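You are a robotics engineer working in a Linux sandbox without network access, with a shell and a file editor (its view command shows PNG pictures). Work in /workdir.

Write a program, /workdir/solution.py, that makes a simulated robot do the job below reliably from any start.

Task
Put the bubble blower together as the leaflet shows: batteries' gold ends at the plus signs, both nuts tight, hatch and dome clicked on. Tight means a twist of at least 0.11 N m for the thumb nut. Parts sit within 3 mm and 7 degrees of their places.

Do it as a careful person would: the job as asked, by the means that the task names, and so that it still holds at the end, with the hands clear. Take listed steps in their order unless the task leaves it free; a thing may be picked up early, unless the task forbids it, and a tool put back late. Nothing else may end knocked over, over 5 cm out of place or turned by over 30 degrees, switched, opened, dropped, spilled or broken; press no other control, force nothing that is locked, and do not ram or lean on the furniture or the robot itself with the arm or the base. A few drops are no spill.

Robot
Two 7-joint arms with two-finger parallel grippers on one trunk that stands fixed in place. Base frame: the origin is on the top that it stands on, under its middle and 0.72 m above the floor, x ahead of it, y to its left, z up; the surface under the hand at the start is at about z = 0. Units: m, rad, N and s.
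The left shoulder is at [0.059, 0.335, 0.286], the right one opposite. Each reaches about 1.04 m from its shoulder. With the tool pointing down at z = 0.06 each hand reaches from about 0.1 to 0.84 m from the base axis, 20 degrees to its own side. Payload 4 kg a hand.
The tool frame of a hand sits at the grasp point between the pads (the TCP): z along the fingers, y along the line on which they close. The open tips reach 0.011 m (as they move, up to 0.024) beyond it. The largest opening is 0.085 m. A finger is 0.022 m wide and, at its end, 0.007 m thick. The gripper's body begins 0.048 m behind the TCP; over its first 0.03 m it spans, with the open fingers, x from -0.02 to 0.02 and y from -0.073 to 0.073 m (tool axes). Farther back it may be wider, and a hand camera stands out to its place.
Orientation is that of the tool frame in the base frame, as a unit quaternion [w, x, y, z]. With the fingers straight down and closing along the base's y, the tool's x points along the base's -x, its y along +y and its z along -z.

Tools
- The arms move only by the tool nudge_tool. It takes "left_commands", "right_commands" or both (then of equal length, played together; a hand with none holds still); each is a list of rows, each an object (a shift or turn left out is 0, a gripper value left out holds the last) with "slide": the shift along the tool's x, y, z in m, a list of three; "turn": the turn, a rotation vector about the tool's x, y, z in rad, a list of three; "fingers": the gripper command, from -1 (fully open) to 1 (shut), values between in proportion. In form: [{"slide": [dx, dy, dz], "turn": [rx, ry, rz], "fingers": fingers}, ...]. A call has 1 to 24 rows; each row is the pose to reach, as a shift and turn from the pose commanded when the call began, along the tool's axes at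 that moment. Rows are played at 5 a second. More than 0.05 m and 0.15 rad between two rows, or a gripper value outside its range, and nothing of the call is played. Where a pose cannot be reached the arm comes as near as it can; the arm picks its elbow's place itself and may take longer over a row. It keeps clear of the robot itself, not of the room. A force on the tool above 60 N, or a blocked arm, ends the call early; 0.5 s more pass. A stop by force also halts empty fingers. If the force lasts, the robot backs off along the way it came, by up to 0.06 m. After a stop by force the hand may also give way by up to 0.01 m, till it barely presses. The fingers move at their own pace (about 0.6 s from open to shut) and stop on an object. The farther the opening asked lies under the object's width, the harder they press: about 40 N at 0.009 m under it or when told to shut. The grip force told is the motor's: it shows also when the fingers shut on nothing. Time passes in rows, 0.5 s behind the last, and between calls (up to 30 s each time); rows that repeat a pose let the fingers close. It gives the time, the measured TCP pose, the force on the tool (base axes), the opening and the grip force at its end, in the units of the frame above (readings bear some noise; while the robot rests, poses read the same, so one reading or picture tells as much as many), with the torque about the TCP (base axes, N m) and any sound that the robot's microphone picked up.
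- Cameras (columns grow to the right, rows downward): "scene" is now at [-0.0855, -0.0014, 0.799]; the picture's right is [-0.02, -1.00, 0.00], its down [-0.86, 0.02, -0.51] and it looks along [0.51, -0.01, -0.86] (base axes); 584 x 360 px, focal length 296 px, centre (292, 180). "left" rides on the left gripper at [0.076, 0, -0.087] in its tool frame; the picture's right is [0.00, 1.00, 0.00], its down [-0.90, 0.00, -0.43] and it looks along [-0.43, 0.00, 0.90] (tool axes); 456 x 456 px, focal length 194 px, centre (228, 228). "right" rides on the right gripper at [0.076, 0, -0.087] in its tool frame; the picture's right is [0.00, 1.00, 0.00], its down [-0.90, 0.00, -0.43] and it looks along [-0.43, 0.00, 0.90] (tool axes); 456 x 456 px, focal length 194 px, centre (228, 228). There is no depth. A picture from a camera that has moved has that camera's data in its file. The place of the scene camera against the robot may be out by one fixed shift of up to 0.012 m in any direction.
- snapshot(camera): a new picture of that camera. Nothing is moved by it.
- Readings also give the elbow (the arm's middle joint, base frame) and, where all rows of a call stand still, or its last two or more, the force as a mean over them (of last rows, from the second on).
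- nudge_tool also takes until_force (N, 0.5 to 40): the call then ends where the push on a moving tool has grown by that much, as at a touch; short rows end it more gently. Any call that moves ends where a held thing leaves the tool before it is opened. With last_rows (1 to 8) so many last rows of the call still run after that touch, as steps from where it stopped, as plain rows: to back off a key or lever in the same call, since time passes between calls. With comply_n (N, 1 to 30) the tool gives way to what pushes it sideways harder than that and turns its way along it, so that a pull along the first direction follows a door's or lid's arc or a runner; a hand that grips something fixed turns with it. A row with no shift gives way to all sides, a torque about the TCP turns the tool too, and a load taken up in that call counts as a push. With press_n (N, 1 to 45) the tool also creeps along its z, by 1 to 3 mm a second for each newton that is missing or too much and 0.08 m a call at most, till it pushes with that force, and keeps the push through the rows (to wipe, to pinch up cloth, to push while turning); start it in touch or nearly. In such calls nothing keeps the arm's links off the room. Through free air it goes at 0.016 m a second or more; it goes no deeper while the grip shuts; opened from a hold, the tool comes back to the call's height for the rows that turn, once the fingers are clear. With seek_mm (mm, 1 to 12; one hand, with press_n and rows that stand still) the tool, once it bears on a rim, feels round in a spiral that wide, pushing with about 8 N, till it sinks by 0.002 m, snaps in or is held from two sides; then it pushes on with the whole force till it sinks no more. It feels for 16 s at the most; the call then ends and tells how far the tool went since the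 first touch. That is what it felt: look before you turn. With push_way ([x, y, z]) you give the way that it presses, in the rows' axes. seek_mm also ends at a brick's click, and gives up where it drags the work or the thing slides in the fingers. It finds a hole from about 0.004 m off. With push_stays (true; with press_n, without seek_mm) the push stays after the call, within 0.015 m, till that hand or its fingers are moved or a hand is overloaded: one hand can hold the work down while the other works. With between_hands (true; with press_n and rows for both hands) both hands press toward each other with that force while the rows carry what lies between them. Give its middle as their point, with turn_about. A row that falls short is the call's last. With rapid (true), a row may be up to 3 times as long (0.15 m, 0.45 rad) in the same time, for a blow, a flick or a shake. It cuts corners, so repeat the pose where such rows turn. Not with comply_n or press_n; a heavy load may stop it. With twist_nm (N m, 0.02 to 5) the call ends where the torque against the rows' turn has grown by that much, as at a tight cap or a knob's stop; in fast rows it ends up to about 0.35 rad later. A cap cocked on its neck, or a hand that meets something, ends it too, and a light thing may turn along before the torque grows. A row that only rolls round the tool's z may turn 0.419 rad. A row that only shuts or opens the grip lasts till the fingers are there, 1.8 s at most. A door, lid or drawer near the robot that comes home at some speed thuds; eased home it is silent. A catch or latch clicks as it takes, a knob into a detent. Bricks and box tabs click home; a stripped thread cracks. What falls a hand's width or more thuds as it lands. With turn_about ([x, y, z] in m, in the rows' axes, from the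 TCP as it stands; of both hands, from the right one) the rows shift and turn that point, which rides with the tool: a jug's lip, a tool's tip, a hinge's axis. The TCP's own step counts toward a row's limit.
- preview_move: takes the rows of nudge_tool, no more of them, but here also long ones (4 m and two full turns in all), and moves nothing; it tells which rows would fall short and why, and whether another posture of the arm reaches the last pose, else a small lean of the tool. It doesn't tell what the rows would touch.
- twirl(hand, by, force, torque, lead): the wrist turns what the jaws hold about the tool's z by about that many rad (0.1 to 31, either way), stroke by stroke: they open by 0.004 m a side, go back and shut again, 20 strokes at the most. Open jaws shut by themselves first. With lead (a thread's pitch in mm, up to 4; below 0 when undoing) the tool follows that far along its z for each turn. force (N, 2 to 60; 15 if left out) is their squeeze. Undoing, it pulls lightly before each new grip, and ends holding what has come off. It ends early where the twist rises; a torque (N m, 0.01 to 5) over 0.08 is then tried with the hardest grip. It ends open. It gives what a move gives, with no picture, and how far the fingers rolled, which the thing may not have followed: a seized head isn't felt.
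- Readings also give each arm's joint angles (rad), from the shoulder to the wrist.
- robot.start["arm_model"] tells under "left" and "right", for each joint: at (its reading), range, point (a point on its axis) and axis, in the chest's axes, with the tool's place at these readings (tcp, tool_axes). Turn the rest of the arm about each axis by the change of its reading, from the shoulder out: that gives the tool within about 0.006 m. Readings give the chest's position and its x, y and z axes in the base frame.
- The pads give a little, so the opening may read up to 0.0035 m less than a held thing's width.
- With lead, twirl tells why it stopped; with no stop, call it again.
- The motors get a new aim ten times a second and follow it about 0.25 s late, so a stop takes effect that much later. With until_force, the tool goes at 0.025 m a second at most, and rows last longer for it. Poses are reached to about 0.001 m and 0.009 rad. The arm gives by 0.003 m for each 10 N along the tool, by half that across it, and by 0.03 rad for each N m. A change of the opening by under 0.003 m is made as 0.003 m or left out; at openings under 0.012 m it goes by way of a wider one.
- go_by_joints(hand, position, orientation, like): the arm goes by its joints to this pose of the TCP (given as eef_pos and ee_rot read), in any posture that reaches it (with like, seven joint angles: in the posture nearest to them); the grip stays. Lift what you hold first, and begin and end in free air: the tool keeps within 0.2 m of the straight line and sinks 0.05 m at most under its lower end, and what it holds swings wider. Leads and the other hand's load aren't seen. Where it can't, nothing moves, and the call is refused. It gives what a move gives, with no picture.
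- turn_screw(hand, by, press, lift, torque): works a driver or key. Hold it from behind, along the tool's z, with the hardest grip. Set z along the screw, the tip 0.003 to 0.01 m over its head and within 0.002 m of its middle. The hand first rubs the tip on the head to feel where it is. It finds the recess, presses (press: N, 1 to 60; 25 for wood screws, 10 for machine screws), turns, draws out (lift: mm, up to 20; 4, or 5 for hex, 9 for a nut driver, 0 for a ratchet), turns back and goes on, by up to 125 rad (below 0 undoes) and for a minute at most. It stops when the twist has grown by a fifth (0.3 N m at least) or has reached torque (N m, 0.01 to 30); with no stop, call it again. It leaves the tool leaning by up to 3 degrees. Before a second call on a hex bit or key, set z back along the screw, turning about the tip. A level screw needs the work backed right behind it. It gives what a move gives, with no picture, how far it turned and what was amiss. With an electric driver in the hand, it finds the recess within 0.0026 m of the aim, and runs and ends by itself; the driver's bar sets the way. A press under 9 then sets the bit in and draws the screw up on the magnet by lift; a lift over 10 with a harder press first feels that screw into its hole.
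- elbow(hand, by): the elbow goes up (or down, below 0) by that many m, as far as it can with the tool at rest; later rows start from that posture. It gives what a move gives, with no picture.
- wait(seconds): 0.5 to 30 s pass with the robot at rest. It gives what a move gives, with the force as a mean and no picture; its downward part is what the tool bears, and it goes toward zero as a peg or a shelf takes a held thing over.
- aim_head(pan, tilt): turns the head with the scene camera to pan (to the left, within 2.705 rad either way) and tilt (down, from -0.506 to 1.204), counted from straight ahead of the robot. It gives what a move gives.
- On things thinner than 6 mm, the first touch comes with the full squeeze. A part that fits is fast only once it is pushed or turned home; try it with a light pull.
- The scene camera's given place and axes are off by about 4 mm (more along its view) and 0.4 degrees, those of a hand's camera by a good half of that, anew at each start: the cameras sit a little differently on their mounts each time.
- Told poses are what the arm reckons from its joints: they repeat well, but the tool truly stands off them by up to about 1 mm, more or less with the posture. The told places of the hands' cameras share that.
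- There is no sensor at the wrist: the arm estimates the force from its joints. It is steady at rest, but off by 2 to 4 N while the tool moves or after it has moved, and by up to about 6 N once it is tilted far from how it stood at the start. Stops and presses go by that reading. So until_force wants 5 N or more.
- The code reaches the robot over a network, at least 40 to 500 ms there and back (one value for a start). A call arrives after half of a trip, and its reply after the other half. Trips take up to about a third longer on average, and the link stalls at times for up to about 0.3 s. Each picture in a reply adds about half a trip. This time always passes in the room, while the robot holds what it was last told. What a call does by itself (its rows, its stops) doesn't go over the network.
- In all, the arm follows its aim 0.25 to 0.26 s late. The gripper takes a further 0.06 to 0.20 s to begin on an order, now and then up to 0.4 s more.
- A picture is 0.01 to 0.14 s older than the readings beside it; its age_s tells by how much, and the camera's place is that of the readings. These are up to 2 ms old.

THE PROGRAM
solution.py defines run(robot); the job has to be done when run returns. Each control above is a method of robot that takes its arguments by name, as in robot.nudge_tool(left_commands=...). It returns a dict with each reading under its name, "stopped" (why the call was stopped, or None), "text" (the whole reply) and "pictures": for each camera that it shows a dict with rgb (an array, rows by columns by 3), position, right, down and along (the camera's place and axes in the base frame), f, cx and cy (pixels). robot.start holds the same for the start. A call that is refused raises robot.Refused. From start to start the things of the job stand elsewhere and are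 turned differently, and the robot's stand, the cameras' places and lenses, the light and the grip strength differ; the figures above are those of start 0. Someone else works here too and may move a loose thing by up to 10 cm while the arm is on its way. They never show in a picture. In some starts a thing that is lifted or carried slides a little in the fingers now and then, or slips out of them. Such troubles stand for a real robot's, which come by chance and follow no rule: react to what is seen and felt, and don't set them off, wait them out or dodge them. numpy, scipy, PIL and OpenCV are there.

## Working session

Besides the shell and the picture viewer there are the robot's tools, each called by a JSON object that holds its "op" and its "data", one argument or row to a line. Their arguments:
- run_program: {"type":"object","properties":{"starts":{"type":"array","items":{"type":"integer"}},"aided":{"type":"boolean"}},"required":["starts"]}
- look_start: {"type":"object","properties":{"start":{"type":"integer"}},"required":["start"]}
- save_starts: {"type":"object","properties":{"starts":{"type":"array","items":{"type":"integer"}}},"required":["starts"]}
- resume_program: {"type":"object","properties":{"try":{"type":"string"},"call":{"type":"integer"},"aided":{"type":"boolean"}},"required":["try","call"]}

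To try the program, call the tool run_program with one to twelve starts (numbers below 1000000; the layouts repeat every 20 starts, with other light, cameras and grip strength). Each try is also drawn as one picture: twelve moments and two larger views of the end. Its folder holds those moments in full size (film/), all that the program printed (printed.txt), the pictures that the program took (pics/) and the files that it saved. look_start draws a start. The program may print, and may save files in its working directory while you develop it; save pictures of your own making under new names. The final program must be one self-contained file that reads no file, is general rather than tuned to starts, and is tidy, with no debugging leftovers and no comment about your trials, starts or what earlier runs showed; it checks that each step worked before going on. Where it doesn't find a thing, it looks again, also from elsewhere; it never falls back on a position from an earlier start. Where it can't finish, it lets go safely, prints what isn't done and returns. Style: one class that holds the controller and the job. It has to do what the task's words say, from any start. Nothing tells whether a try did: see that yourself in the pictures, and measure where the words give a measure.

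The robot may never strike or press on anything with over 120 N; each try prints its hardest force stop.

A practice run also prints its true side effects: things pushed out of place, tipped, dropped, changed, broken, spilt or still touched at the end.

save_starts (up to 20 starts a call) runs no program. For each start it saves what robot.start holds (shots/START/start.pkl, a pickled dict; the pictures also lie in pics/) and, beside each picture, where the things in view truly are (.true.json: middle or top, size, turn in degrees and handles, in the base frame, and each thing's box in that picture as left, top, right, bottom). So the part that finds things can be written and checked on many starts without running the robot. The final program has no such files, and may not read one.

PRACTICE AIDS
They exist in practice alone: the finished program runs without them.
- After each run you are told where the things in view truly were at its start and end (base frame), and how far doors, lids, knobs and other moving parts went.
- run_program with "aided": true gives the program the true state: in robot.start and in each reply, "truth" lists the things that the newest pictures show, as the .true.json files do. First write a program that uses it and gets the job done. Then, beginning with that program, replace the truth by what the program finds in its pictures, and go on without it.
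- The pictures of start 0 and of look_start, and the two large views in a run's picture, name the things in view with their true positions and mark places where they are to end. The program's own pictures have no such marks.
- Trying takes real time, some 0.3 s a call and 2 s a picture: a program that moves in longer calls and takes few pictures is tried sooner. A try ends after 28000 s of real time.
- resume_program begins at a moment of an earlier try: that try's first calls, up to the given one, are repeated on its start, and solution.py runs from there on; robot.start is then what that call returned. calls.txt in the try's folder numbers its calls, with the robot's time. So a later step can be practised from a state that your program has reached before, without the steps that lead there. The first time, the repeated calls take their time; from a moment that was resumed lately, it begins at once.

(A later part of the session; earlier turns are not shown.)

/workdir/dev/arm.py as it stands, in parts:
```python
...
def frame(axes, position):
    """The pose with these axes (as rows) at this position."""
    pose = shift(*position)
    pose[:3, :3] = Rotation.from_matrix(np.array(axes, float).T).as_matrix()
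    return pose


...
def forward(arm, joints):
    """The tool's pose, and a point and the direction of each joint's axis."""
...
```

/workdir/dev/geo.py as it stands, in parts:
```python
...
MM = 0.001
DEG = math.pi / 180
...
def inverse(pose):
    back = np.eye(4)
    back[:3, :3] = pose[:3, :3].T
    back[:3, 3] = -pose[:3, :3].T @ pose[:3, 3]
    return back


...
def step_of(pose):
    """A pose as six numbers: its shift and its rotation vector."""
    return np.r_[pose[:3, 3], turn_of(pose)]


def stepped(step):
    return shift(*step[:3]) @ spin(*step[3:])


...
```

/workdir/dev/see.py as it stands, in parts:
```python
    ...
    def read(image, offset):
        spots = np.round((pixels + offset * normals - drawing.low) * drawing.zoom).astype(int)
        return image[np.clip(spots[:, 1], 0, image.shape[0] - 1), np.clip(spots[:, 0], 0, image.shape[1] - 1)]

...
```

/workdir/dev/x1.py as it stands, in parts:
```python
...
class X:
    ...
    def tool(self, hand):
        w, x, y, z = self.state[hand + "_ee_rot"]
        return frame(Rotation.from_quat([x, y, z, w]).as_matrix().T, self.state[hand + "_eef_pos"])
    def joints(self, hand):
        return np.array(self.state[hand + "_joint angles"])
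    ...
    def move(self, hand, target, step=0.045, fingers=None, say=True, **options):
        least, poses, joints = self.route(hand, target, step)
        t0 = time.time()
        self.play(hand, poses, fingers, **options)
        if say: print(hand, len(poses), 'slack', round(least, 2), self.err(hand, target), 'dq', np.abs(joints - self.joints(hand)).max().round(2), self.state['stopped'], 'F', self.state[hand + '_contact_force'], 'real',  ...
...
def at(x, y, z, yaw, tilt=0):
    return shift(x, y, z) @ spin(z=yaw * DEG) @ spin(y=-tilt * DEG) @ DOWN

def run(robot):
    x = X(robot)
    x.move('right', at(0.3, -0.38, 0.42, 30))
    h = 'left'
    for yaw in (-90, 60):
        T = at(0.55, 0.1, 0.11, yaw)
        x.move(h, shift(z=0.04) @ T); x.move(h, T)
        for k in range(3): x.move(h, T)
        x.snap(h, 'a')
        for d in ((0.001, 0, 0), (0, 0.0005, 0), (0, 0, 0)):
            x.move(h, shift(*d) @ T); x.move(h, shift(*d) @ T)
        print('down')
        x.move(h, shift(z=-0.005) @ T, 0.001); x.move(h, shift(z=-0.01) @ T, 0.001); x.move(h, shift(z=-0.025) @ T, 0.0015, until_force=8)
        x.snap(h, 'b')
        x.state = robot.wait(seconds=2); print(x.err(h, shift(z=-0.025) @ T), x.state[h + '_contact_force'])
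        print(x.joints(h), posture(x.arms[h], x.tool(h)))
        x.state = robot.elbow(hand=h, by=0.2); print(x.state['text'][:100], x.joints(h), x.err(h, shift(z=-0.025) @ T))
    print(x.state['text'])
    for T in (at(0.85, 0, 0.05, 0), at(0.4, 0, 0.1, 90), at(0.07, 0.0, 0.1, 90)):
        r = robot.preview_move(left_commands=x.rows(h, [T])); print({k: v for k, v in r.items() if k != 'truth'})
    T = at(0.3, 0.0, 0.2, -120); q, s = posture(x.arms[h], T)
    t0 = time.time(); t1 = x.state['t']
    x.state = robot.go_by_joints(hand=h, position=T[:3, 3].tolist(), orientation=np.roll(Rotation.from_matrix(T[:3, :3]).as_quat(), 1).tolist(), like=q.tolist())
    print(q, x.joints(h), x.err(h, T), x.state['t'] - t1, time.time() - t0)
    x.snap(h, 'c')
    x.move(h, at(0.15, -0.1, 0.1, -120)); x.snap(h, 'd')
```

```bash
cd /workdir; head -46 runs/007_start0/printed.txt
```

```text
right 43 slack 0.38 [ 0.6 -0.3  0.4] [-0.33 -0.09  0.13] dq 0.04 None F [1.0, -0.9, -1.0] real 9.41
left 35 slack 0.4 [-1.2  0.9 -0.4] [-0.16  0.16 -0.16] dq 0.01 None F [-1.0, -0.1, 1.5] real 8.24
left 1 slack 1.01 [ 0.8 -0.5  0.6] [0.16 0.   0.16] dq 0.01 None F [-0.7, -0.3, 2.5] real 0.89
left 1 slack 1.01 [-1.  -0.5  0.5] [0.16 0.   0.16] dq 0.01 None F [-0.8, -0.1, 2.5] real 0.85
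left 1 slack 1.01 [ 0.3  0.4 -0.2] [-0.32 -0.   -0.32] dq 0.01 None F [-0.5, 0.0, 2.2] real 0.77
left 1 slack 1.01 [ 0.4  0.6 -0.5] [0.16 0.   0.16] dq 0.0 None F [-0.7, 0.3, 1.9] real 1.35
   N [ 75.75  -0.19 -86.79] [-20.07 -19.96  88.4 ] real 1.05
left 1 slack 1.01 [-0.4 -0.6  0.6] [0.16 0.   0.16] dq 0.01 None F [-0.6, 0.3, 1.7] real 1.22
left 1 slack 1.01 [ 0.3  0.  -1. ] [-0.49 -0.   -0.32] dq 0.01 None F [-1.5, 0.4, 1.3] real 0.92
left 1 slack 1.01 [0.4 0.7 0.2] [0.16 0.   0.16] dq 0.0 None F [-0.1, 0.4, 0.3] real 0.94
left 1 slack 1.01 [-0.8 -0.4  0. ] [0.16 0.   0.16] dq 0.01 None F [-0.2, -0.1, 0.3] real 0.9
left 1 slack 1.01 [0.4 0.2 0.2] [ 0.16  0.   -0.32] dq 0.0 None F [0.2, 0.3, 0.2] real 1.34
left 1 slack 1.01 [0.2 0.1 0.1] [-0.41  0.08  0.16] dq 0.01 None F [0.0, -0.3, 0.2] real 1.24
down
left 6 slack 1.02 [-0.2 -0.4  0.3] [0.08 0.08 0.16] dq 0.01 None F [0.0, 0.1, 0.1] real 2.24
left 6 slack 1.02 [-0.2  0.5 -0.3] [ 0.08 -0.08 -0.32] dq 0.0 None F [-0.6, 0.0, 0.4] real 2.08
left 10 slack 1.04 [ 0.  -0.5  0.3] [0.16 0.   0.16] dq 0.01 None F [-1.0, 0.9, 1.0] real 3.38
   N [ 75.55  -0.49 -86.29] [-20.06 -19.99  88.41] real 1.0
[ 0.  -0.6  0.4] [0.16 0.   0.16] [-1.0, 0.9, 1.0]
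[ 0.733  0.812  0.52   1.473 -0.447  0.977 -1.669] (array([ 0.44300291,  0.76986028,  0.0071344 ,  1.46119413, -0.00309114,
        0.9114277 , -2.00979024]), np.float64(1.0445397560480605))
t: 40.2
left_eef_pos: [0.5502, 0.0995, 0.0854]
left_ee_rot: [0.0, 0.706, 0.708, 0.001]
left_contact_ [ 0.489  0.77   0.087  1.463 -0.073  0.913 -1.955] [ 0.2 -0.5  0.4] [ 0.08 -0.08  0.16]
left 28 slack 0.83 [ 0.2 -0.1  0.2] [-0.41  0.03  0.  ] dq 0.01 None F [1.2, 0.2, 0.1] real 8.19
left 1 slack 0.91 [-0.6 -0.4  0.3] [0.1  0.06 0.1 ] dq 0.0 None F [-0.3, 0.3, 1.9] real 1.04
left 1 slack 0.92 [-0.6 -0.3  0.2] [0.1  0.06 0.1 ] dq 0.0 None F [0.1, 0.1, 2.0] real 1.04
left 1 slack 0.92 [ 0.5  1.2 -0.7] [0.1  0.06 0.1 ] dq 0.0 None F [-0.1, -0.4, 2.3] real 1.02
left 1 slack 0.92 [ 0.5 -0.2  0.1] [0.1  0.06 0.1 ] dq 0.0 None F [-0.6, -0.2, 3.2] real 1.2
   N [ 75.75   0.84 -86.77] [-19.9  -20.01  88.4 ] real 1.5
left 1 slack 0.91 [-0.6  0.   0. ] [ 0.13 -0.45 -0.41] dq 0.01 None F [0.9, 0.3, 1.2] real 1.28
left 1 slack 0.91 [0.4 0.  0. ] [-0.41  0.03  0.1 ] dq 0.01 None F [-0.4, 0.1, 0.2] real 1.15
left 1 slack 0.92 [ 0.  -0.6 -0.1] [0.1  0.06 0.1 ] dq 0.0 None F [-1.2, 0.7, 1.2] real 1.17
left 1 slack 0.92 [-0.2  0.7 -0.1] [0.1  0.06 0.1 ] dq 0.0 None F [-1.6, 0.8, 1.4] real 1.14
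left 1 slack 0.92 [-0.1 -0.4  0.2] [0.1  0.06 0.1 ] dq 0.0 None F [-1.4, 0.3, 0.8] real 1.17
left 1 slack 0.92 [-0.1 -0.5  0. ] [ 0.04  0.16 -0.41] dq 0.01 None F [-1.2, 1.2, 1.8] real 1.62
down
left 6 slack 0.91 [0.3 0.7 0. ] [-0.47  0.13  0.1 ] dq 0.01 None F [0.3, 0.1, 0.1] real 1.93
left 6 slack 0.93 [ 0.4  0.1 -0.1] [0.  0.  0.1] dq 0.0 None F [0.3, -0.4, 0.7] real 2.05
left 10 slack 0.94 [-0.3  0.   0.1] [0.1  0.06 0.1 ] dq 0.0 None F [-0.6, 0.0, 1.2] real 3.44
   N [ 75.77   0.48 -86.78] [-19.85 -20.07  88.35] real 1.48
[-0.2  0.   0.5] [0.  0.  0.1] [-0.5, -0.1, 1.3]
[ 0.019  0.93  -0.799  1.442  0.714  1.075  1.131] (array([ 0.43990566,  0.76829351,  0.00577434,  1.4642659 , -0.00512465,
        0.90872226,  1.65984463]), np.float64(1.0664640971087689))
t: 69.3
```

```bash
cd /workdir/dev; python - <<'E'
s=open('x1.py').read()
s=s[:s.index('def run(robot)')]
s+='''
def run(robot):
    x = X(robot)
    print('wall', time.time())
    x.move('right', at(0.3, -0.3, 0.40, -20))
    h = 'left'
    T = at(0.55, 0.1, 0.13, -90)
    x.move(h, T)
    def cam():
        p = robot.snapshot(camera=h)['pictures'][h]
        x.shots.append(dict(picture=p, hand=h, tool=x.tool(h)))
        return frame([p['right'], p['down'], p['along']], p['position'])
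    C0 = cam(); T0 = x.tool(h); N = inverse(T0) @ C0; aim = np.eye(4)
    def go(step, n=1, **kw):
        nonlocal aim
        step = np.array(step, float) * ([MM] * 3 + [DEG] * 3)
        x.state = robot.nudge_tool(left_commands=[{'slide': (step[:3] * k / n).tolist(), 'turn': (step[3:] * k / n).tolist()} for k in range(1, n + 1)], **kw)
        aim = aim @ stepped(step)
        sc = np.array([MM] * 3 + [DEG] * 3)
        a = step_of(inverse(T0 @ aim) @ cam() @ inverse(N)) / sc; b = step_of(inverse(T0 @ aim) @ x.tool(h)) / sc
        c = step_of(inverse(T0 @ aim) @ forward(x.arms[h], x.joints(h))[0]) / sc
        print(step / sc, n, 'cam', a.round(2), 'eef', b.round(1), 'fk', c[:3].round(1), x.state['t'])
    np.set_printoptions(suppress=True, linewidth=200)
    go([0, 0, 0, 0, 0, 0]); go([0, 0, 20, 0, 0, 0])
    for k in range(3): go([0.3, 0, 0, 0, 0, 0])
    for k in range(2): go([0, -0.5, 0, 0, 0, 0])
    for k in range(3): go([0, 0, 0, 0, 0.2, 0.2])
    go([0, 0, 5, 0, 0, 0]); go([0.5, 0.5, 5, 0, 0, 0], 3); go([0, 0, 10, 0, 0, 0], 10); go([0, 0, -30, 0, 0, 0], 1)
    go([30, 0, 0, 0, 0, 0], 1); go([-30, 0, 0, 0, 0, 0], 1); go([0, 0, 20, 0, 0, 0], 2); go([0, 0, 10, 0, 0, 0], 5, until_force=8)
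    go([0, 0, -40, 0, 0, 90], 6, rapid=True); go([0, 0, 20, 0, 0, 0], 2)
    pickle.dump(x.shots, open('shots.pkl', 'wb'))
    print('wall', time.time())
'''
open('x2.py','w').write(s)
E
cat geo.py shapes.py see.py arm.py x2.py > ../solution.py
```

```text
(no output)
```

{"op": "run_program", "data": {
  "starts": [0,1,2]
}}

```text
start 0: the program ran to its end; ended at 42 s after 44 calls; force stops 0; side effects: none; picture: runs/008_start0/film.png
truly, at the start (base frame, m): bubble blower body middle [0.576, 0.087, 0.029], turned 63.0 degrees; toy motor middle [0.478, -0.115, 0.014], turned 110.0 degrees; soap pump middle [0.201, 0.012, 0.02], turned -149.0 degrees; toy speaker middle [0.231, 0.184, 0.011], turned 149.0 degrees; soap tank middle [0.348, 0.182, 0.014], turned -130.0 degrees; toy trigger middle [0.135, 0.047, 0.019], turned -38.0 degrees; large gear middle [0.403, 0.073, 0.015], turned 32.0 degrees; small gear middle [0.175, 0.204, 0.009], turned 33.0 degrees; bubble blower cover middle [0.866, 0.098, 0.026], turned 153.0 degrees; fan wheel middle [0.26, 0.014, 0.015], turned 17.0 degrees; bubble nozzle middle [0.09, -0.099, 0.02], turned -24.0 degrees; battery middle [0.84, -0.086, 0.013], turned 180.0 degrees; toy switch middle [0.081, 0.09, 0.019], turned 156.0 degrees; battery middle [0.755, -0.086, 0.013], turned 180.0 degrees; thumb nut middle [0.403, -0.123, 0.014], turned -29.0 degrees; thumb nut middle [0.287, -0.119, 0.014], turned -48.0 degrees
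truly, at the end (base frame, m): bubble blower body middle [0.576, 0.087, 0.029], turned 63.0 degrees; toy motor middle [0.478, -0.115, 0.014], turned 110.0 degrees; soap pump middle [0.201, 0.012, 0.02], turned -149.0 degrees; toy speaker middle [0.231, 0.184, 0.011], turned 149.0 degrees; soap tank middle [0.348, 0.182, 0.014], turned -130.0 degrees; toy trigger middle [0.135, 0.047, 0.019], turned -38.0 degrees; large gear middle [0.403, 0.073, 0.015], turned 32.0 degrees; small gear middle [0.175, 0.204, 0.009], turned 33.0 degrees; bubble blower cover middle [0.866, 0.098, 0.026], turned 153.0 degrees; fan wheel middle [0.26, 0.014, 0.015], turned 17.0 degrees; bubble nozzle middle [0.09, -0.099, 0.02], turned -24.0 degrees; battery middle [0.84, -0.086, 0.013], turned 180.0 degrees; toy switch middle [0.081, 0.09, 0.019], turned 156.0 degrees; battery middle [0.755, -0.086, 0.013], turned 180.0 degrees; thumb nut middle [0.403, -0.123, 0.014], turned -29.0 degrees; thumb nut middle [0.287, -0.119, 0.014], turned -48.0 degrees
 0.  0. 20.  0.  0.  0.] 1 cam [ 0.15 -0.3   0.51  0.02  0.01  0.04] eef [ 0.2  0.5  0.8  0.1  0.1 -0. ] fk [1.  0.7 0.3] 13.3
[0.3 0.  0.  0.  0.  0. ] 1 cam [-0.28 -0.38  0.39  0.   -0.01  0.05] eef [-0.2  0.3  0.4  0.   0.   0. ] fk [-0.1  0.5  0.6] 14.6
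[0.3 0.  0.  0.  0.  0. ] 1 cam [-0.58 -0.37  0.39 -0.   -0.01  0.04] eef [-0.5  0.3  0.5  0.   0.   0. ] fk [-0.4  0.5  0.6] 16.0
[0.3 0.  0.  0.  0.  0. ] 1 cam [ 0.31 -0.24  0.28 -0.02 -0.01  0.04] eef [0.7 0.4 0.6 0.  0.  0. ] fk [0.5 0.4 0. ] 17.3
[ 0.  -0.5  0.   0.   0.   0. ] 1 cam [-0.08 -0.75 -0.01 -0.03 -0.01  0.06] eef [ 0.3 -0.1  0.3  0.   0.   0. ] fk [ 0.2  0.3 -0. ] 18.7
[ 0.  -0.5  0.   0.   0.   0. ] 1 cam [ 0.04 -0.26  0.11 -0.02  0.    0.06] eef [0.4 0.4 0.3 0.  0.  0. ] fk [ 0.2  0.2 -0. ] 20.0
[0.  0.  0.  0.  0.2 0.2] 1 cam [-0.07 -0.26  0.1  -0.02 -0.2  -0.14] eef [ 0.4  0.5  0.3 -0.  -0.2 -0.2] fk [ 0.2  0.2 -0. ] 21.3
[0.  0.  0.  0.  0.2 0.2] 1 cam [ 0.   -0.61  0.18 -0.03  0.11  0.16] eef [ 0.2  0.4  0.4 -0.   0.1  0.1] fk [-0.3  0.4  0.4] 22.6
[0.  0.  0.  0.  0.2 0.2] 1 cam [-0.02 -0.59  0.06 -0.04 -0.1  -0.05] eef [ 0.3  0.5  0.3 -0.  -0.1 -0.1] fk [-0.3  0.4  0.4] 23.9
[0. 0. 5. 0. 0. 0.] 1 cam [ 0.14 -0.73  0.47 -0.   -0.09 -0.04] eef [ 0.1 -0.2  0.6  0.1 -0.  -0.1] fk [0.2 0.  1.1] 25.2
[0.5 0.5 5.  0.  0.  0. ] 3 cam [-0.21 -0.59  0.05 -0.01 -0.11 -0.04] eef [-0.3 -0.4  0.4 -0.  -0.1 -0.1] fk [-0.6 -0.6  1. ] 26.9
[ 0.  0. 10.  0.  0.  0.] 10 cam [-0.28 -0.52  0.58 -0.02 -0.09 -0.06] eef [ 0.   0.1  0.9  0.1 -0.  -0.1] fk [-0.7  0.3  0.7] 30.0
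[  0.   0. -30.   0.   0.   0.] 1 cam [-0.24 -0.69 -0.16 -0.06 -0.11 -0.05] eef [-0.1 -0.2  0.1 -0.  -0.1 -0.1] fk [0.4 0.  0.6] 31.4
[30.  0.  0.  0.  0.  0.] 1 cam [ 0.18 -0.55  0.42  0.02 -0.04  0.1 ] eef [-0.2  0.1  0.4  0.2 -0.1  0. ] fk [-0.2  0.6  0.1] 32.7
[-30.   0.   0.   0.   0.   0.] 1 cam [-0.17 -1.15  0.68  0.08  0.07  0.14] eef [ 0.1 -0.3  0.6  0.2  0.2  0. ] fk [-0.6  0.1  0.5] 33.9
[ 0.  0. 20.  0.  0.  0.] 2 cam [ 0.1  -0.54  0.33  0.07  0.03  0.12] eef [ 0.7 -0.1  0.7  0.2  0.   0. ] fk [-0.1 -0.3  0.4] 35.4
[ 0.  0. 10.  0.  0.  0.] 5 cam [-0.02 -0.51  0.31  0.08  0.01  0.12] eef [0.1 0.1 0.5 0.2 0.  0. ] fk [0.8 0.4 0.5] 37.5
[  0.   0. -40.   0.   0.  90.] 6 cam [-0.89 -0.29  0.41  0.25  0.1   0.22] eef [-0.4 -0.2  0.6  0.4  0.   0.4] fk [-0.1 -1.2  0.7] 39.8
[ 0.  0. 20.  0.  0.  0.] 2 cam [-0.64 -0.32  0.28  0.25  0.08  0.07] eef [-0.1 -0.5  0.6  0.3 -0.1  0. ] fk [0.2 0.1 0.7] 41.3
wall 1798181529.963704

start 1: the program ran to its end; ended at 32 s after 44 calls; force stops 0; side effects: none; picture: runs/008_start1/film.png
truly, at the start (base frame, m): bubble blower body middle [0.512, 0.046, 0.029], turned -180.0 degrees; toy motor middle [0.314, -0.151, 0.014], turned 30.0 degrees; soap pump middle [0.196, 0.07, 0.02], turned -14.0 degrees; toy speaker middle [0.26, 0.02, 0.017], turned 80.0 degrees; soap tank middle [0.304, 0.016, 0.02], turned 92.0 degrees; toy trigger middle [0.114, 0.208, 0.013], turned -178.0 degrees; large gear middle [0.34, 0.197, 0.009], turned -169.0 degrees; small gear middle [0.172, 0.192, 0.009], turned -41.0 degrees; bubble blower cover middle [0.837, 0.1, 0.026], turned -147.0 degrees; fan wheel middle [0.25, 0.198, 0.009], turned 175.0 degrees; bubble nozzle middle [0.217, -0.126, 0.02], turned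 -170.0 degrees; battery middle [0.84, -0.086, 0.013], turned -180.0 degrees; toy switch middle [0.128, 0.058, 0.019], turned -89.0 degrees; battery middle [0.755, -0.086, 0.013], turned -180.0 degrees; thumb nut middle [0.321, -0.075, 0.014], turned 4.0 degrees; thumb nut middle [0.247, -0.183, 0.014], turned 177.0 degrees
truly, at the end (base frame, m): bubble blower body middle [0.512, 0.046, 0.029], turned -180.0 degrees; toy motor middle [0.314, -0.151, 0.014], turned 30.0 degrees; soap pump middle [0.196, 0.07, 0.02], turned -14.0 degrees; toy speaker middle [0.26, 0.02, 0.017], turned 80.0 degrees; soap tank middle [0.304, 0.016, 0.02], turned 92.0 degrees; toy trigger middle [0.114, 0.208, 0.013], turned -178.0 degrees; large gear middle [0.34, 0.197, 0.009], turned -169.0 degrees; small gear middle [0.172, 0.192, 0.009], turned -41.0 degrees; bubble blower cover middle [0.837, 0.1, 0.026], turned -147.0 degrees; fan wheel middle [0.25, 0.198, 0.009], turned 175.0 degrees; bubble nozzle middle [0.217, -0.126, 0.02], turned -170.0 degrees; battery middle [0.84, -0.086, 0.013], turned -180.0 degrees; toy switch middle [0.128, 0.058, 0.019], turned -89.0 degrees; battery middle [0.755, -0.086, 0.013], turned -180.0 degrees; thumb nut middle [0.321, -0.075, 0.014], turned 4.0 degrees; thumb nut middle [0.247, -0.183, 0.014], turned 177.0 degrees
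 0. 20.  0.  0.  0.] 1 cam [ 0.55  0.22  0.09  0.04 -0.01  0.11] eef [ 0.6  0.1  0.4  0.2 -0.   0.1] fk [1.2 0.6 0.3] 11.6
[0.3 0.  0.  0.  0.  0. ] 1 cam [ 0.24  0.18 -0.33 -0.   -0.02  0.11] eef [ 0.4  0.1  0.1  0.1 -0.1  0.1] fk [1.  0.5 0.2] 12.4
[0.3 0.  0.  0.  0.  0. ] 1 cam [-0.06  0.16 -0.23  0.01 -0.02  0.11] eef [ 0.1  0.1  0.2  0.1 -0.1  0.1] fk [0.7 0.5 0.2] 13.3
[0.3 0.  0.  0.  0.  0. ] 1 cam [-0.36  0.16 -0.23  0.01 -0.02  0.11] eef [-0.2  0.1  0.2  0.1 -0.1  0.1] fk [0.4 0.5 0.2] 14.2
[ 0.  -0.5  0.   0.   0.   0. ] 1 cam [ 0.72  0.44 -0.04  0.   -0.03  0.12] eef [ 0.7  0.3  0.1  0.1 -0.1  0.1] fk [1.5 0.2 1. ] 15.1
[ 0.  -0.5  0.   0.   0.   0. ] 1 cam [ 0.06 -0.27 -0.01  0.   -0.    0.14] eef [-0.2 -0.1  0.3  0.1 -0.1  0.1] fk [0.1 0.1 0.5] 15.9
[0.  0.  0.  0.  0.2 0.2] 1 cam [ 0.16 -0.27 -0.01  0.01 -0.21 -0.07] eef [-0.1  0.   0.3  0.1 -0.3 -0.1] fk [1.1 0.5 0.5] 16.8
[0.  0.  0.  0.  0.2 0.2] 1 cam [ 0.16 -0.28  0.09  0.01 -0.41 -0.27] eef [-0.1  0.   0.3  0.1 -0.5 -0.3] fk [1.1 0.5 0.5] 17.7
[0.  0.  0.  0.  0.2 0.2] 1 cam [ 0.36 -0.02 -0.04 -0.25  0.05  0.01] eef [-0.1  0.1  0.3 -0.2  0.   0. ] fk [ 0.4  0.3 -0.3] 18.6
[0. 0. 5. 0. 0. 0.] 1 cam [ 0.09 -0.    0.56 -0.19  0.05 -0.  ] eef [-0.2 -0.2  0.7 -0.2  0.   0. ] fk [-0.9  0.3  0.6] 19.4
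[0.5 0.5 5.  0.  0.  0. ] 3 cam [ 0.05 -0.02  0.37 -0.22  0.06  0.02] eef [ 0.  -0.1  0.7 -0.2  0.   0. ] fk [ 0.1 -0.4  1.3] 20.7
[ 0.  0. 10.  0.  0.  0.] 10 cam [ 0.03 -0.07  0.07 -0.21  0.06  0.02] eef [ 0.  -0.2  0.6 -0.2  0.   0. ] fk [-0.   0.4 -0. ] 23.4
[  0.   0. -30.   0.   0.   0.] 1 cam [ 0.37  0.27 -0.04 -0.33  0.04 -0.01] eef [ 0.3  0.2  0.1 -0.2 -0.   0. ] fk [0.2 0.1 0.5] 24.2
[30.  0.  0.  0.  0.  0.] 1 cam [ 0.46 -0.1   0.22 -0.3  -0.03  0.04] eef [ 0.2 -0.2  0.6 -0.2 -0.1  0.1] fk [0.3 0.3 0.3] 25.1
[-30.   0.   0.   0.   0.   0.] 1 cam [ 0.03 -0.    0.64 -0.14 -0.05  0.06] eef [ 0.9  0.3  1.  -0.2  0.   0. ] fk [1.1 1.  0.4] 26.0
[ 0.  0. 20.  0.  0.  0.] 2 cam [ 0.61 -0.15  0.47 -0.13 -0.1   0.09] eef [ 0.3 -0.2  0.8 -0.1 -0.   0.1] fk [ 0.7 -0.4  0.5] 27.1
[ 0.  0. 10.  0.  0.  0.] 5 cam [ 0.29  0.19  0.17 -0.18 -0.1   0.07] eef [ 0.1  0.   0.4 -0.1 -0.   0.1] fk [-0.  -0.   0.9] 28.7
[  0.   0. -40.   0.   0.  90.] 6 cam [-0.99 -0.05 -0.1  -0.39  0.37  0.19] eef [-0.2 -0.1  0.  -0.2  0.3  0.3] fk [-0.1 -0.4 -0.2] 30.6
[ 0.  0. 20.  0.  0.  0.] 2 cam [-1.14  0.27  0.17 -0.42  0.2   0.01] eef [-0.8  0.2  0.5 -0.2  0.2  0. ] fk [-1.1  0.5  1.2] 31.7
wall 1798181525.7393496

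start 2: the program ran to its end; ended at 39 s after 44 calls; force stops 0; side effects: none; picture: runs/008_start2/film.png
truly, at the start (base frame, m): bubble blower body middle [0.512, 0.046, 0.029], turned 180.0 degrees; toy motor middle [0.32, -0.06, 0.014], turned 47.0 degrees; soap pump middle [0.195, 0.007, 0.02], turned -4.0 degrees; toy speaker middle [0.247, 0.052, 0.017], turned -11.0 degrees; soap tank middle [0.324, 0.178, 0.014], turned -67.0 degrees; toy trigger middle [0.111, 0.12, 0.019], turned -61.0 degrees; large gear middle [0.243, 0.123, 0.015], turned -132.0 degrees; small gear middle [0.238, 0.203, 0.009], turned 41.0 degrees; bubble blower cover middle [0.81, 0.078, 0.026], turned -88.0 degrees; fan wheel middle [0.346, 0.029, 0.015], turned -122.0 degrees; bubble nozzle middle [0.243, -0.107, 0.02], turned -176.0 degrees; battery middle [0.84, -0.086, 0.013], turned 180.0 degrees; toy switch middle [0.12, 0.045, 0.019], turned 147.0 degrees; battery middle [0.755, -0.086, 0.013], turned 180.0 degrees; thumb nut middle [0.37, -0.123, 0.014], turned 33.0 degrees; thumb nut middle [0.267, -0.182, 0.014], turned 170.0 degrees
truly, at the end (base frame, m): bubble blower body middle [0.512, 0.046, 0.029], turned 180.0 degrees; toy motor middle [0.32, -0.06, 0.014], turned 47.0 degrees; soap pump middle [0.195, 0.007, 0.02], turned -4.0 degrees; toy speaker middle [0.247, 0.052, 0.017], turned -11.0 degrees; soap tank middle [0.324, 0.178, 0.014], turned -67.0 degrees; toy trigger middle [0.111, 0.12, 0.019], turned -61.0 degrees; large gear middle [0.243, 0.123, 0.015], turned -132.0 degrees; small gear middle [0.238, 0.203, 0.009], turned 41.0 degrees; bubble blower cover middle [0.81, 0.078, 0.026], turned -88.0 degrees; fan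 wheel middle [0.346, 0.029, 0.015], turned -122.0 degrees; bubble nozzle middle [0.243, -0.107, 0.02], turned -176.0 degrees; battery middle [0.84, -0.086, 0.013], turned 180.0 degrees; toy switch middle [0.12, 0.045, 0.019], turned 147.0 degrees; battery middle [0.755, -0.086, 0.013], turned 180.0 degrees; thumb nut middle [0.37, -0.123, 0.014], turned 33.0 degrees; thumb nut middle [0.267, -0.182, 0.014], turned 170.0 degrees
 -0.19  0.11  0.23  0.08  0.04] eef [ 0.3  0.2 -0.5 -0.  -0.   0.1] fk [ 1.   0.1 -0.9] 12.6
[0.3 0.  0.  0.  0.  0. ] 1 cam [ 0.08 -0.03 -0.21  0.19  0.07  0.04] eef [ 0.2 -0.2 -0.4 -0.  -0.   0.2] fk [ 0.7  0.2 -0.7] 13.8
[0.3 0.  0.  0.  0.  0. ] 1 cam [-0.22 -0.05 -0.21  0.2   0.07  0.04] eef [-0.1 -0.2 -0.3  0.2 -0.   0.2] fk [ 0.4  0.2 -0.7] 15.0
[0.3 0.  0.  0.  0.  0. ] 1 cam [ 0.59  0.05 -0.1   0.21  0.07  0.03] eef [ 0.7  0.  -0.5  0.2 -0.   0.1] fk [ 1.   0.7 -0.7] 16.2
[ 0.  -0.5  0.   0.   0.   0. ] 1 cam [ 0.49  0.54 -0.1   0.21  0.07  0.04] eef [ 0.6  0.5 -0.5  0.2 -0.   0.1] fk [ 1.   1.2 -0.7] 17.4
[ 0.  -0.5  0.   0.   0.   0. ] 1 cam [ 1.09  0.13 -0.29  0.2   0.08  0.06] eef [ 0.8  0.1 -0.5  0.2 -0.   0.2] fk [ 0.8 -0.3 -0.2] 18.6
[0.  0.  0.  0.  0.2 0.2] 1 cam [ 1.1   0.12 -0.29  0.2  -0.12 -0.14] eef [ 0.8  0.1 -0.5  0.2 -0.2 -0.1] fk [ 0.9 -0.6 -0.2] 19.8
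[0.  0.  0.  0.  0.2 0.2] 1 cam [ 0.11 -0.1  -0.28  0.06  0.15  0.16] eef [ 0.3  0.  -0.6 -0.   0.1  0.2] fk [ 1.1 -0.1 -0.8] 21.0
[0.  0.  0.  0.  0.2 0.2] 1 cam [ 0.2   0.01 -0.28  0.06 -0.06 -0.06] eef [ 0.1 -0.2 -0.5 -0.  -0.1 -0. ] fk [ 1.1 -0.1 -0.8] 22.2
[0. 0. 5. 0. 0. 0.] 1 cam [ 0.25  0.04  0.02  0.07 -0.05 -0.03] eef [ 0.2 -0.  -0.1 -0.  -0.1  0.1] fk [ 0.7  0.4 -0.1] 23.4
[0.5 0.5 5.  0.  0.  0. ] 3 cam [ 0.32  0.44  0.05  0.07 -0.04 -0.06] eef [ 0.5  0.1 -0.3 -0.  -0.1 -0. ] fk [ 1.1  0.8 -0.3] 25.1
[ 0.  0. 10.  0.  0.  0.] 10 cam [ 0.51 -0.01  0.37  0.07 -0.03 -0.05] eef [ 0.6 -0.1 -0.2 -0.  -0.1  0.1] fk [ 0.6  0.1 -0.2] 28.1
[  0.   0. -30.   0.   0.   0.] 1 cam [-0.07  0.54 -0.3   0.2   0.   -0.05] eef [-0.1  0.1 -1.2  0.1 -0.   0.1] fk [-0.6  0.2 -0.9] 29.3
[30.  0.  0.  0.  0.  0.] 1 cam [ 0.29 -0.06 -0.47  0.23 -0.02 -0.06] eef [ 0.1 -0.3 -0.5  0.2 -0.1  0.1] fk [ 0.3 -0.3 -0.6] 30.5
[-30.   0.   0.   0.   0.   0.] 1 cam [-0.18 -0.08  0.29  0.27  0.07 -0.05] eef [-0.1  0.5 -0.8  0.2  0.  -0. ] fk [ 0.2 -0.1 -0.1] 31.7
[ 0.  0. 20.  0.  0.  0.] 2 cam [ 0.2  -0.02  0.32  0.24  0.02 -0.05] eef [ 0.7 -0.  -0.5  0.2  0.  -0. ] fk [ 0.8 -0.7  0.2] 33.1
[ 0.  0. 10.  0.  0.  0.] 5 cam [ 0.19 -0.34  0.24  0.28  0.03 -0.04] eef [ 0.3 -0.5  0.   0.2  0.  -0. ] fk [-0.3 -0.5 -0. ] 35.1
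[  0.   0. -40.   0.   0.  90.] 6 cam [ 0.05 -0.19 -0.22  0.23 -0.33  0.01] eef [ 0.7 -0.  -0.3  0.  -0.1  0.4] fk [ 0.9 -0.1 -0.3] 37.5
[ 0.  0. 20.  0.  0.  0.] 2 cam [-1.49 -0.03  0.03  0.27 -0.36 -0.1 ] eef [-0.4 -0.4 -0.1  0.1 -0.2  0. ] fk [ 0.2  0.2 -0.1] 38.9
wall 1798181529.6490777
```

```bash
cd /workdir; cat runs/008_start0/printed.txt; grep wall runs/009_start1/printed.txt runs/010_start2/printed.txt; ls runs
```

```text
wall 1798181476.776917
right 7 slack 0.29 [0.1 0.2 0.1] [ 0.32 -0.17  0.08] dq 0.02 None F [0.1, 1.3, -0.9] real 1.92
left 35 slack 0.41 [-0.8 -0.1  0.7] [-0.08  0.24  0.16] dq 0.02 None F [-0.8, 1.0, 0.6] real 8.34
[0. 0. 0. 0. 0. 0.] 1 cam [ 0.07 -0.18 -0.12  0.   -0.02  0.06] eef [ 0.4  0.4 -0.1  0.   0.   0. ] fk [-0.5  0.8 -0.1] 12.0
[ 0.  0. 20.  0.  0.  0.] 1 cam [ 0.15 -0.3   0.51  0.02  0.01  0.04] eef [ 0.2  0.5  0.8  0.1  0.1 -0. ] fk [1.  0.7 0.3] 13.3
[0.3 0.  0.  0.  0.  0. ] 1 cam [-0.28 -0.38  0.39  0.   -0.01  0.05] eef [-0.2  0.3  0.4  0.   0.   0. ] fk [-0.1  0.5  0.6] 14.6
[0.3 0.  0.  0.  0.  0. ] 1 cam [-0.58 -0.37  0.39 -0.   -0.01  0.04] eef [-0.5  0.3  0.5  0.   0.   0. ] fk [-0.4  0.5  0.6] 16.0
[0.3 0.  0.  0.  0.  0. ] 1 cam [ 0.31 -0.24  0.28 -0.02 -0.01  0.04] eef [0.7 0.4 0.6 0.  0.  0. ] fk [0.5 0.4 0. ] 17.3
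[ 0.  -0.5  0.   0.   0.   0. ] 1 cam [-0.08 -0.75 -0.01 -0.03 -0.01  0.06] eef [ 0.3 -0.1  0.3  0.   0.   0. ] fk [ 0.2  0.3 -0. ] 18.7
[ 0.  -0.5  0.   0.   0.   0. ] 1 cam [ 0.04 -0.26  0.11 -0.02  0.    0.06] eef [0.4 0.4 0.3 0.  0.  0. ] fk [ 0.2  0.2 -0. ] 20.0
[0.  0.  0.  0.  0.2 0.2] 1 cam [-0.07 -0.26  0.1  -0.02 -0.2  -0.14] eef [ 0.4  0.5  0.3 -0.  -0.2 -0.2] fk [ 0.2  0.2 -0. ] 21.3
[0.  0.  0.  0.  0.2 0.2] 1 cam [ 0.   -0.61  0.18 -0.03  0.11  0.16] eef [ 0.2  0.4  0.4 -0.   0.1  0.1] fk [-0.3  0.4  0.4] 22.6
[0.  0.  0.  0.  0.2 0.2] 1 cam [-0.02 -0.59  0.06 -0.04 -0.1  -0.05] eef [ 0.3  0.5  0.3 -0.  -0.1 -0.1] fk [-0.3  0.4  0.4] 23.9
[0. 0. 5. 0. 0. 0.] 1 cam [ 0.14 -0.73  0.47 -0.   -0.09 -0.04] eef [ 0.1 -0.2  0.6  0.1 -0.  -0.1] fk [0.2 0.  1.1] 25.2
[0.5 0.5 5.  0.  0.  0. ] 3 cam [-0.21 -0.59  0.05 -0.01 -0.11 -0.04] eef [-0.3 -0.4  0.4 -0.  -0.1 -0.1] fk [-0.6 -0.6  1. ] 26.9
[ 0.  0. 10.  0.  0.  0.] 10 cam [-0.28 -0.52  0.58 -0.02 -0.09 -0.06] eef [ 0.   0.1  0.9  0.1 -0.  -0.1] fk [-0.7  0.3  0.7] 30.0
[  0.   0. -30.   0.   0.   0.] 1 cam [-0.24 -0.69 -0.16 -0.06 -0.11 -0.05] eef [-0.1 -0.2  0.1 -0.  -0.1 -0.1] fk [0.4 0.  0.6] 31.4
[30.  0.  0.  0.  0.  0.] 1 cam [ 0.18 -0.55  0.42  0.02 -0.04  0.1 ] eef [-0.2  0.1  0.4  0.2 -0.1  0. ] fk [-0.2  0.6  0.1] 32.7
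[-30.   0.   0.   0.   0.   0.] 1 cam [-0.17 -1.15  0.68  0.08  0.07  0.14] eef [ 0.1 -0.3  0.6  0.2  0.2  0. ] fk [-0.6  0.1  0.5] 33.9
[ 0.  0. 20.  0.  0.  0.] 2 cam [ 0.1  -0.54  0.33  0.07  0.03  0.12] eef [ 0.7 -0.1  0.7  0.2  0.   0. ] fk [-0.1 -0.3  0.4] 35.4
[ 0.  0. 10.  0.  0.  0.] 5 cam [-0.02 -0.51  0.31  0.08  0.01  0.12] eef [0.1 0.1 0.5 0.2 0.  0. ] fk [0.8 0.4 0.5] 37.5
[  0.   0. -40.   0.   0.  90.] 6 cam [-0.89 -0.29  0.41  0.25  0.1   0.22] eef [-0.4 -0.2  0.6  0.4  0.   0.4] fk [-0.1 -1.2  0.7] 39.8
[ 0.  0. 20.  0.  0.  0.] 2 cam [-0.64 -0.32  0.28  0.25  0.08  0.07] eef [-0.1 -0.5  0.6  0.3 -0.1  0. ] fk [0.2 0.1 0.7] 41.3
wall 1798181529.963704
002_start0
003_start1
004_start0
005_start0
006_start16
007_start0
008_start0
008_start1
008_start2grep: runs/009_start1/printed.txt: No such file or directory
grep: runs/010_start2/printed.txt: No such file or directory
```

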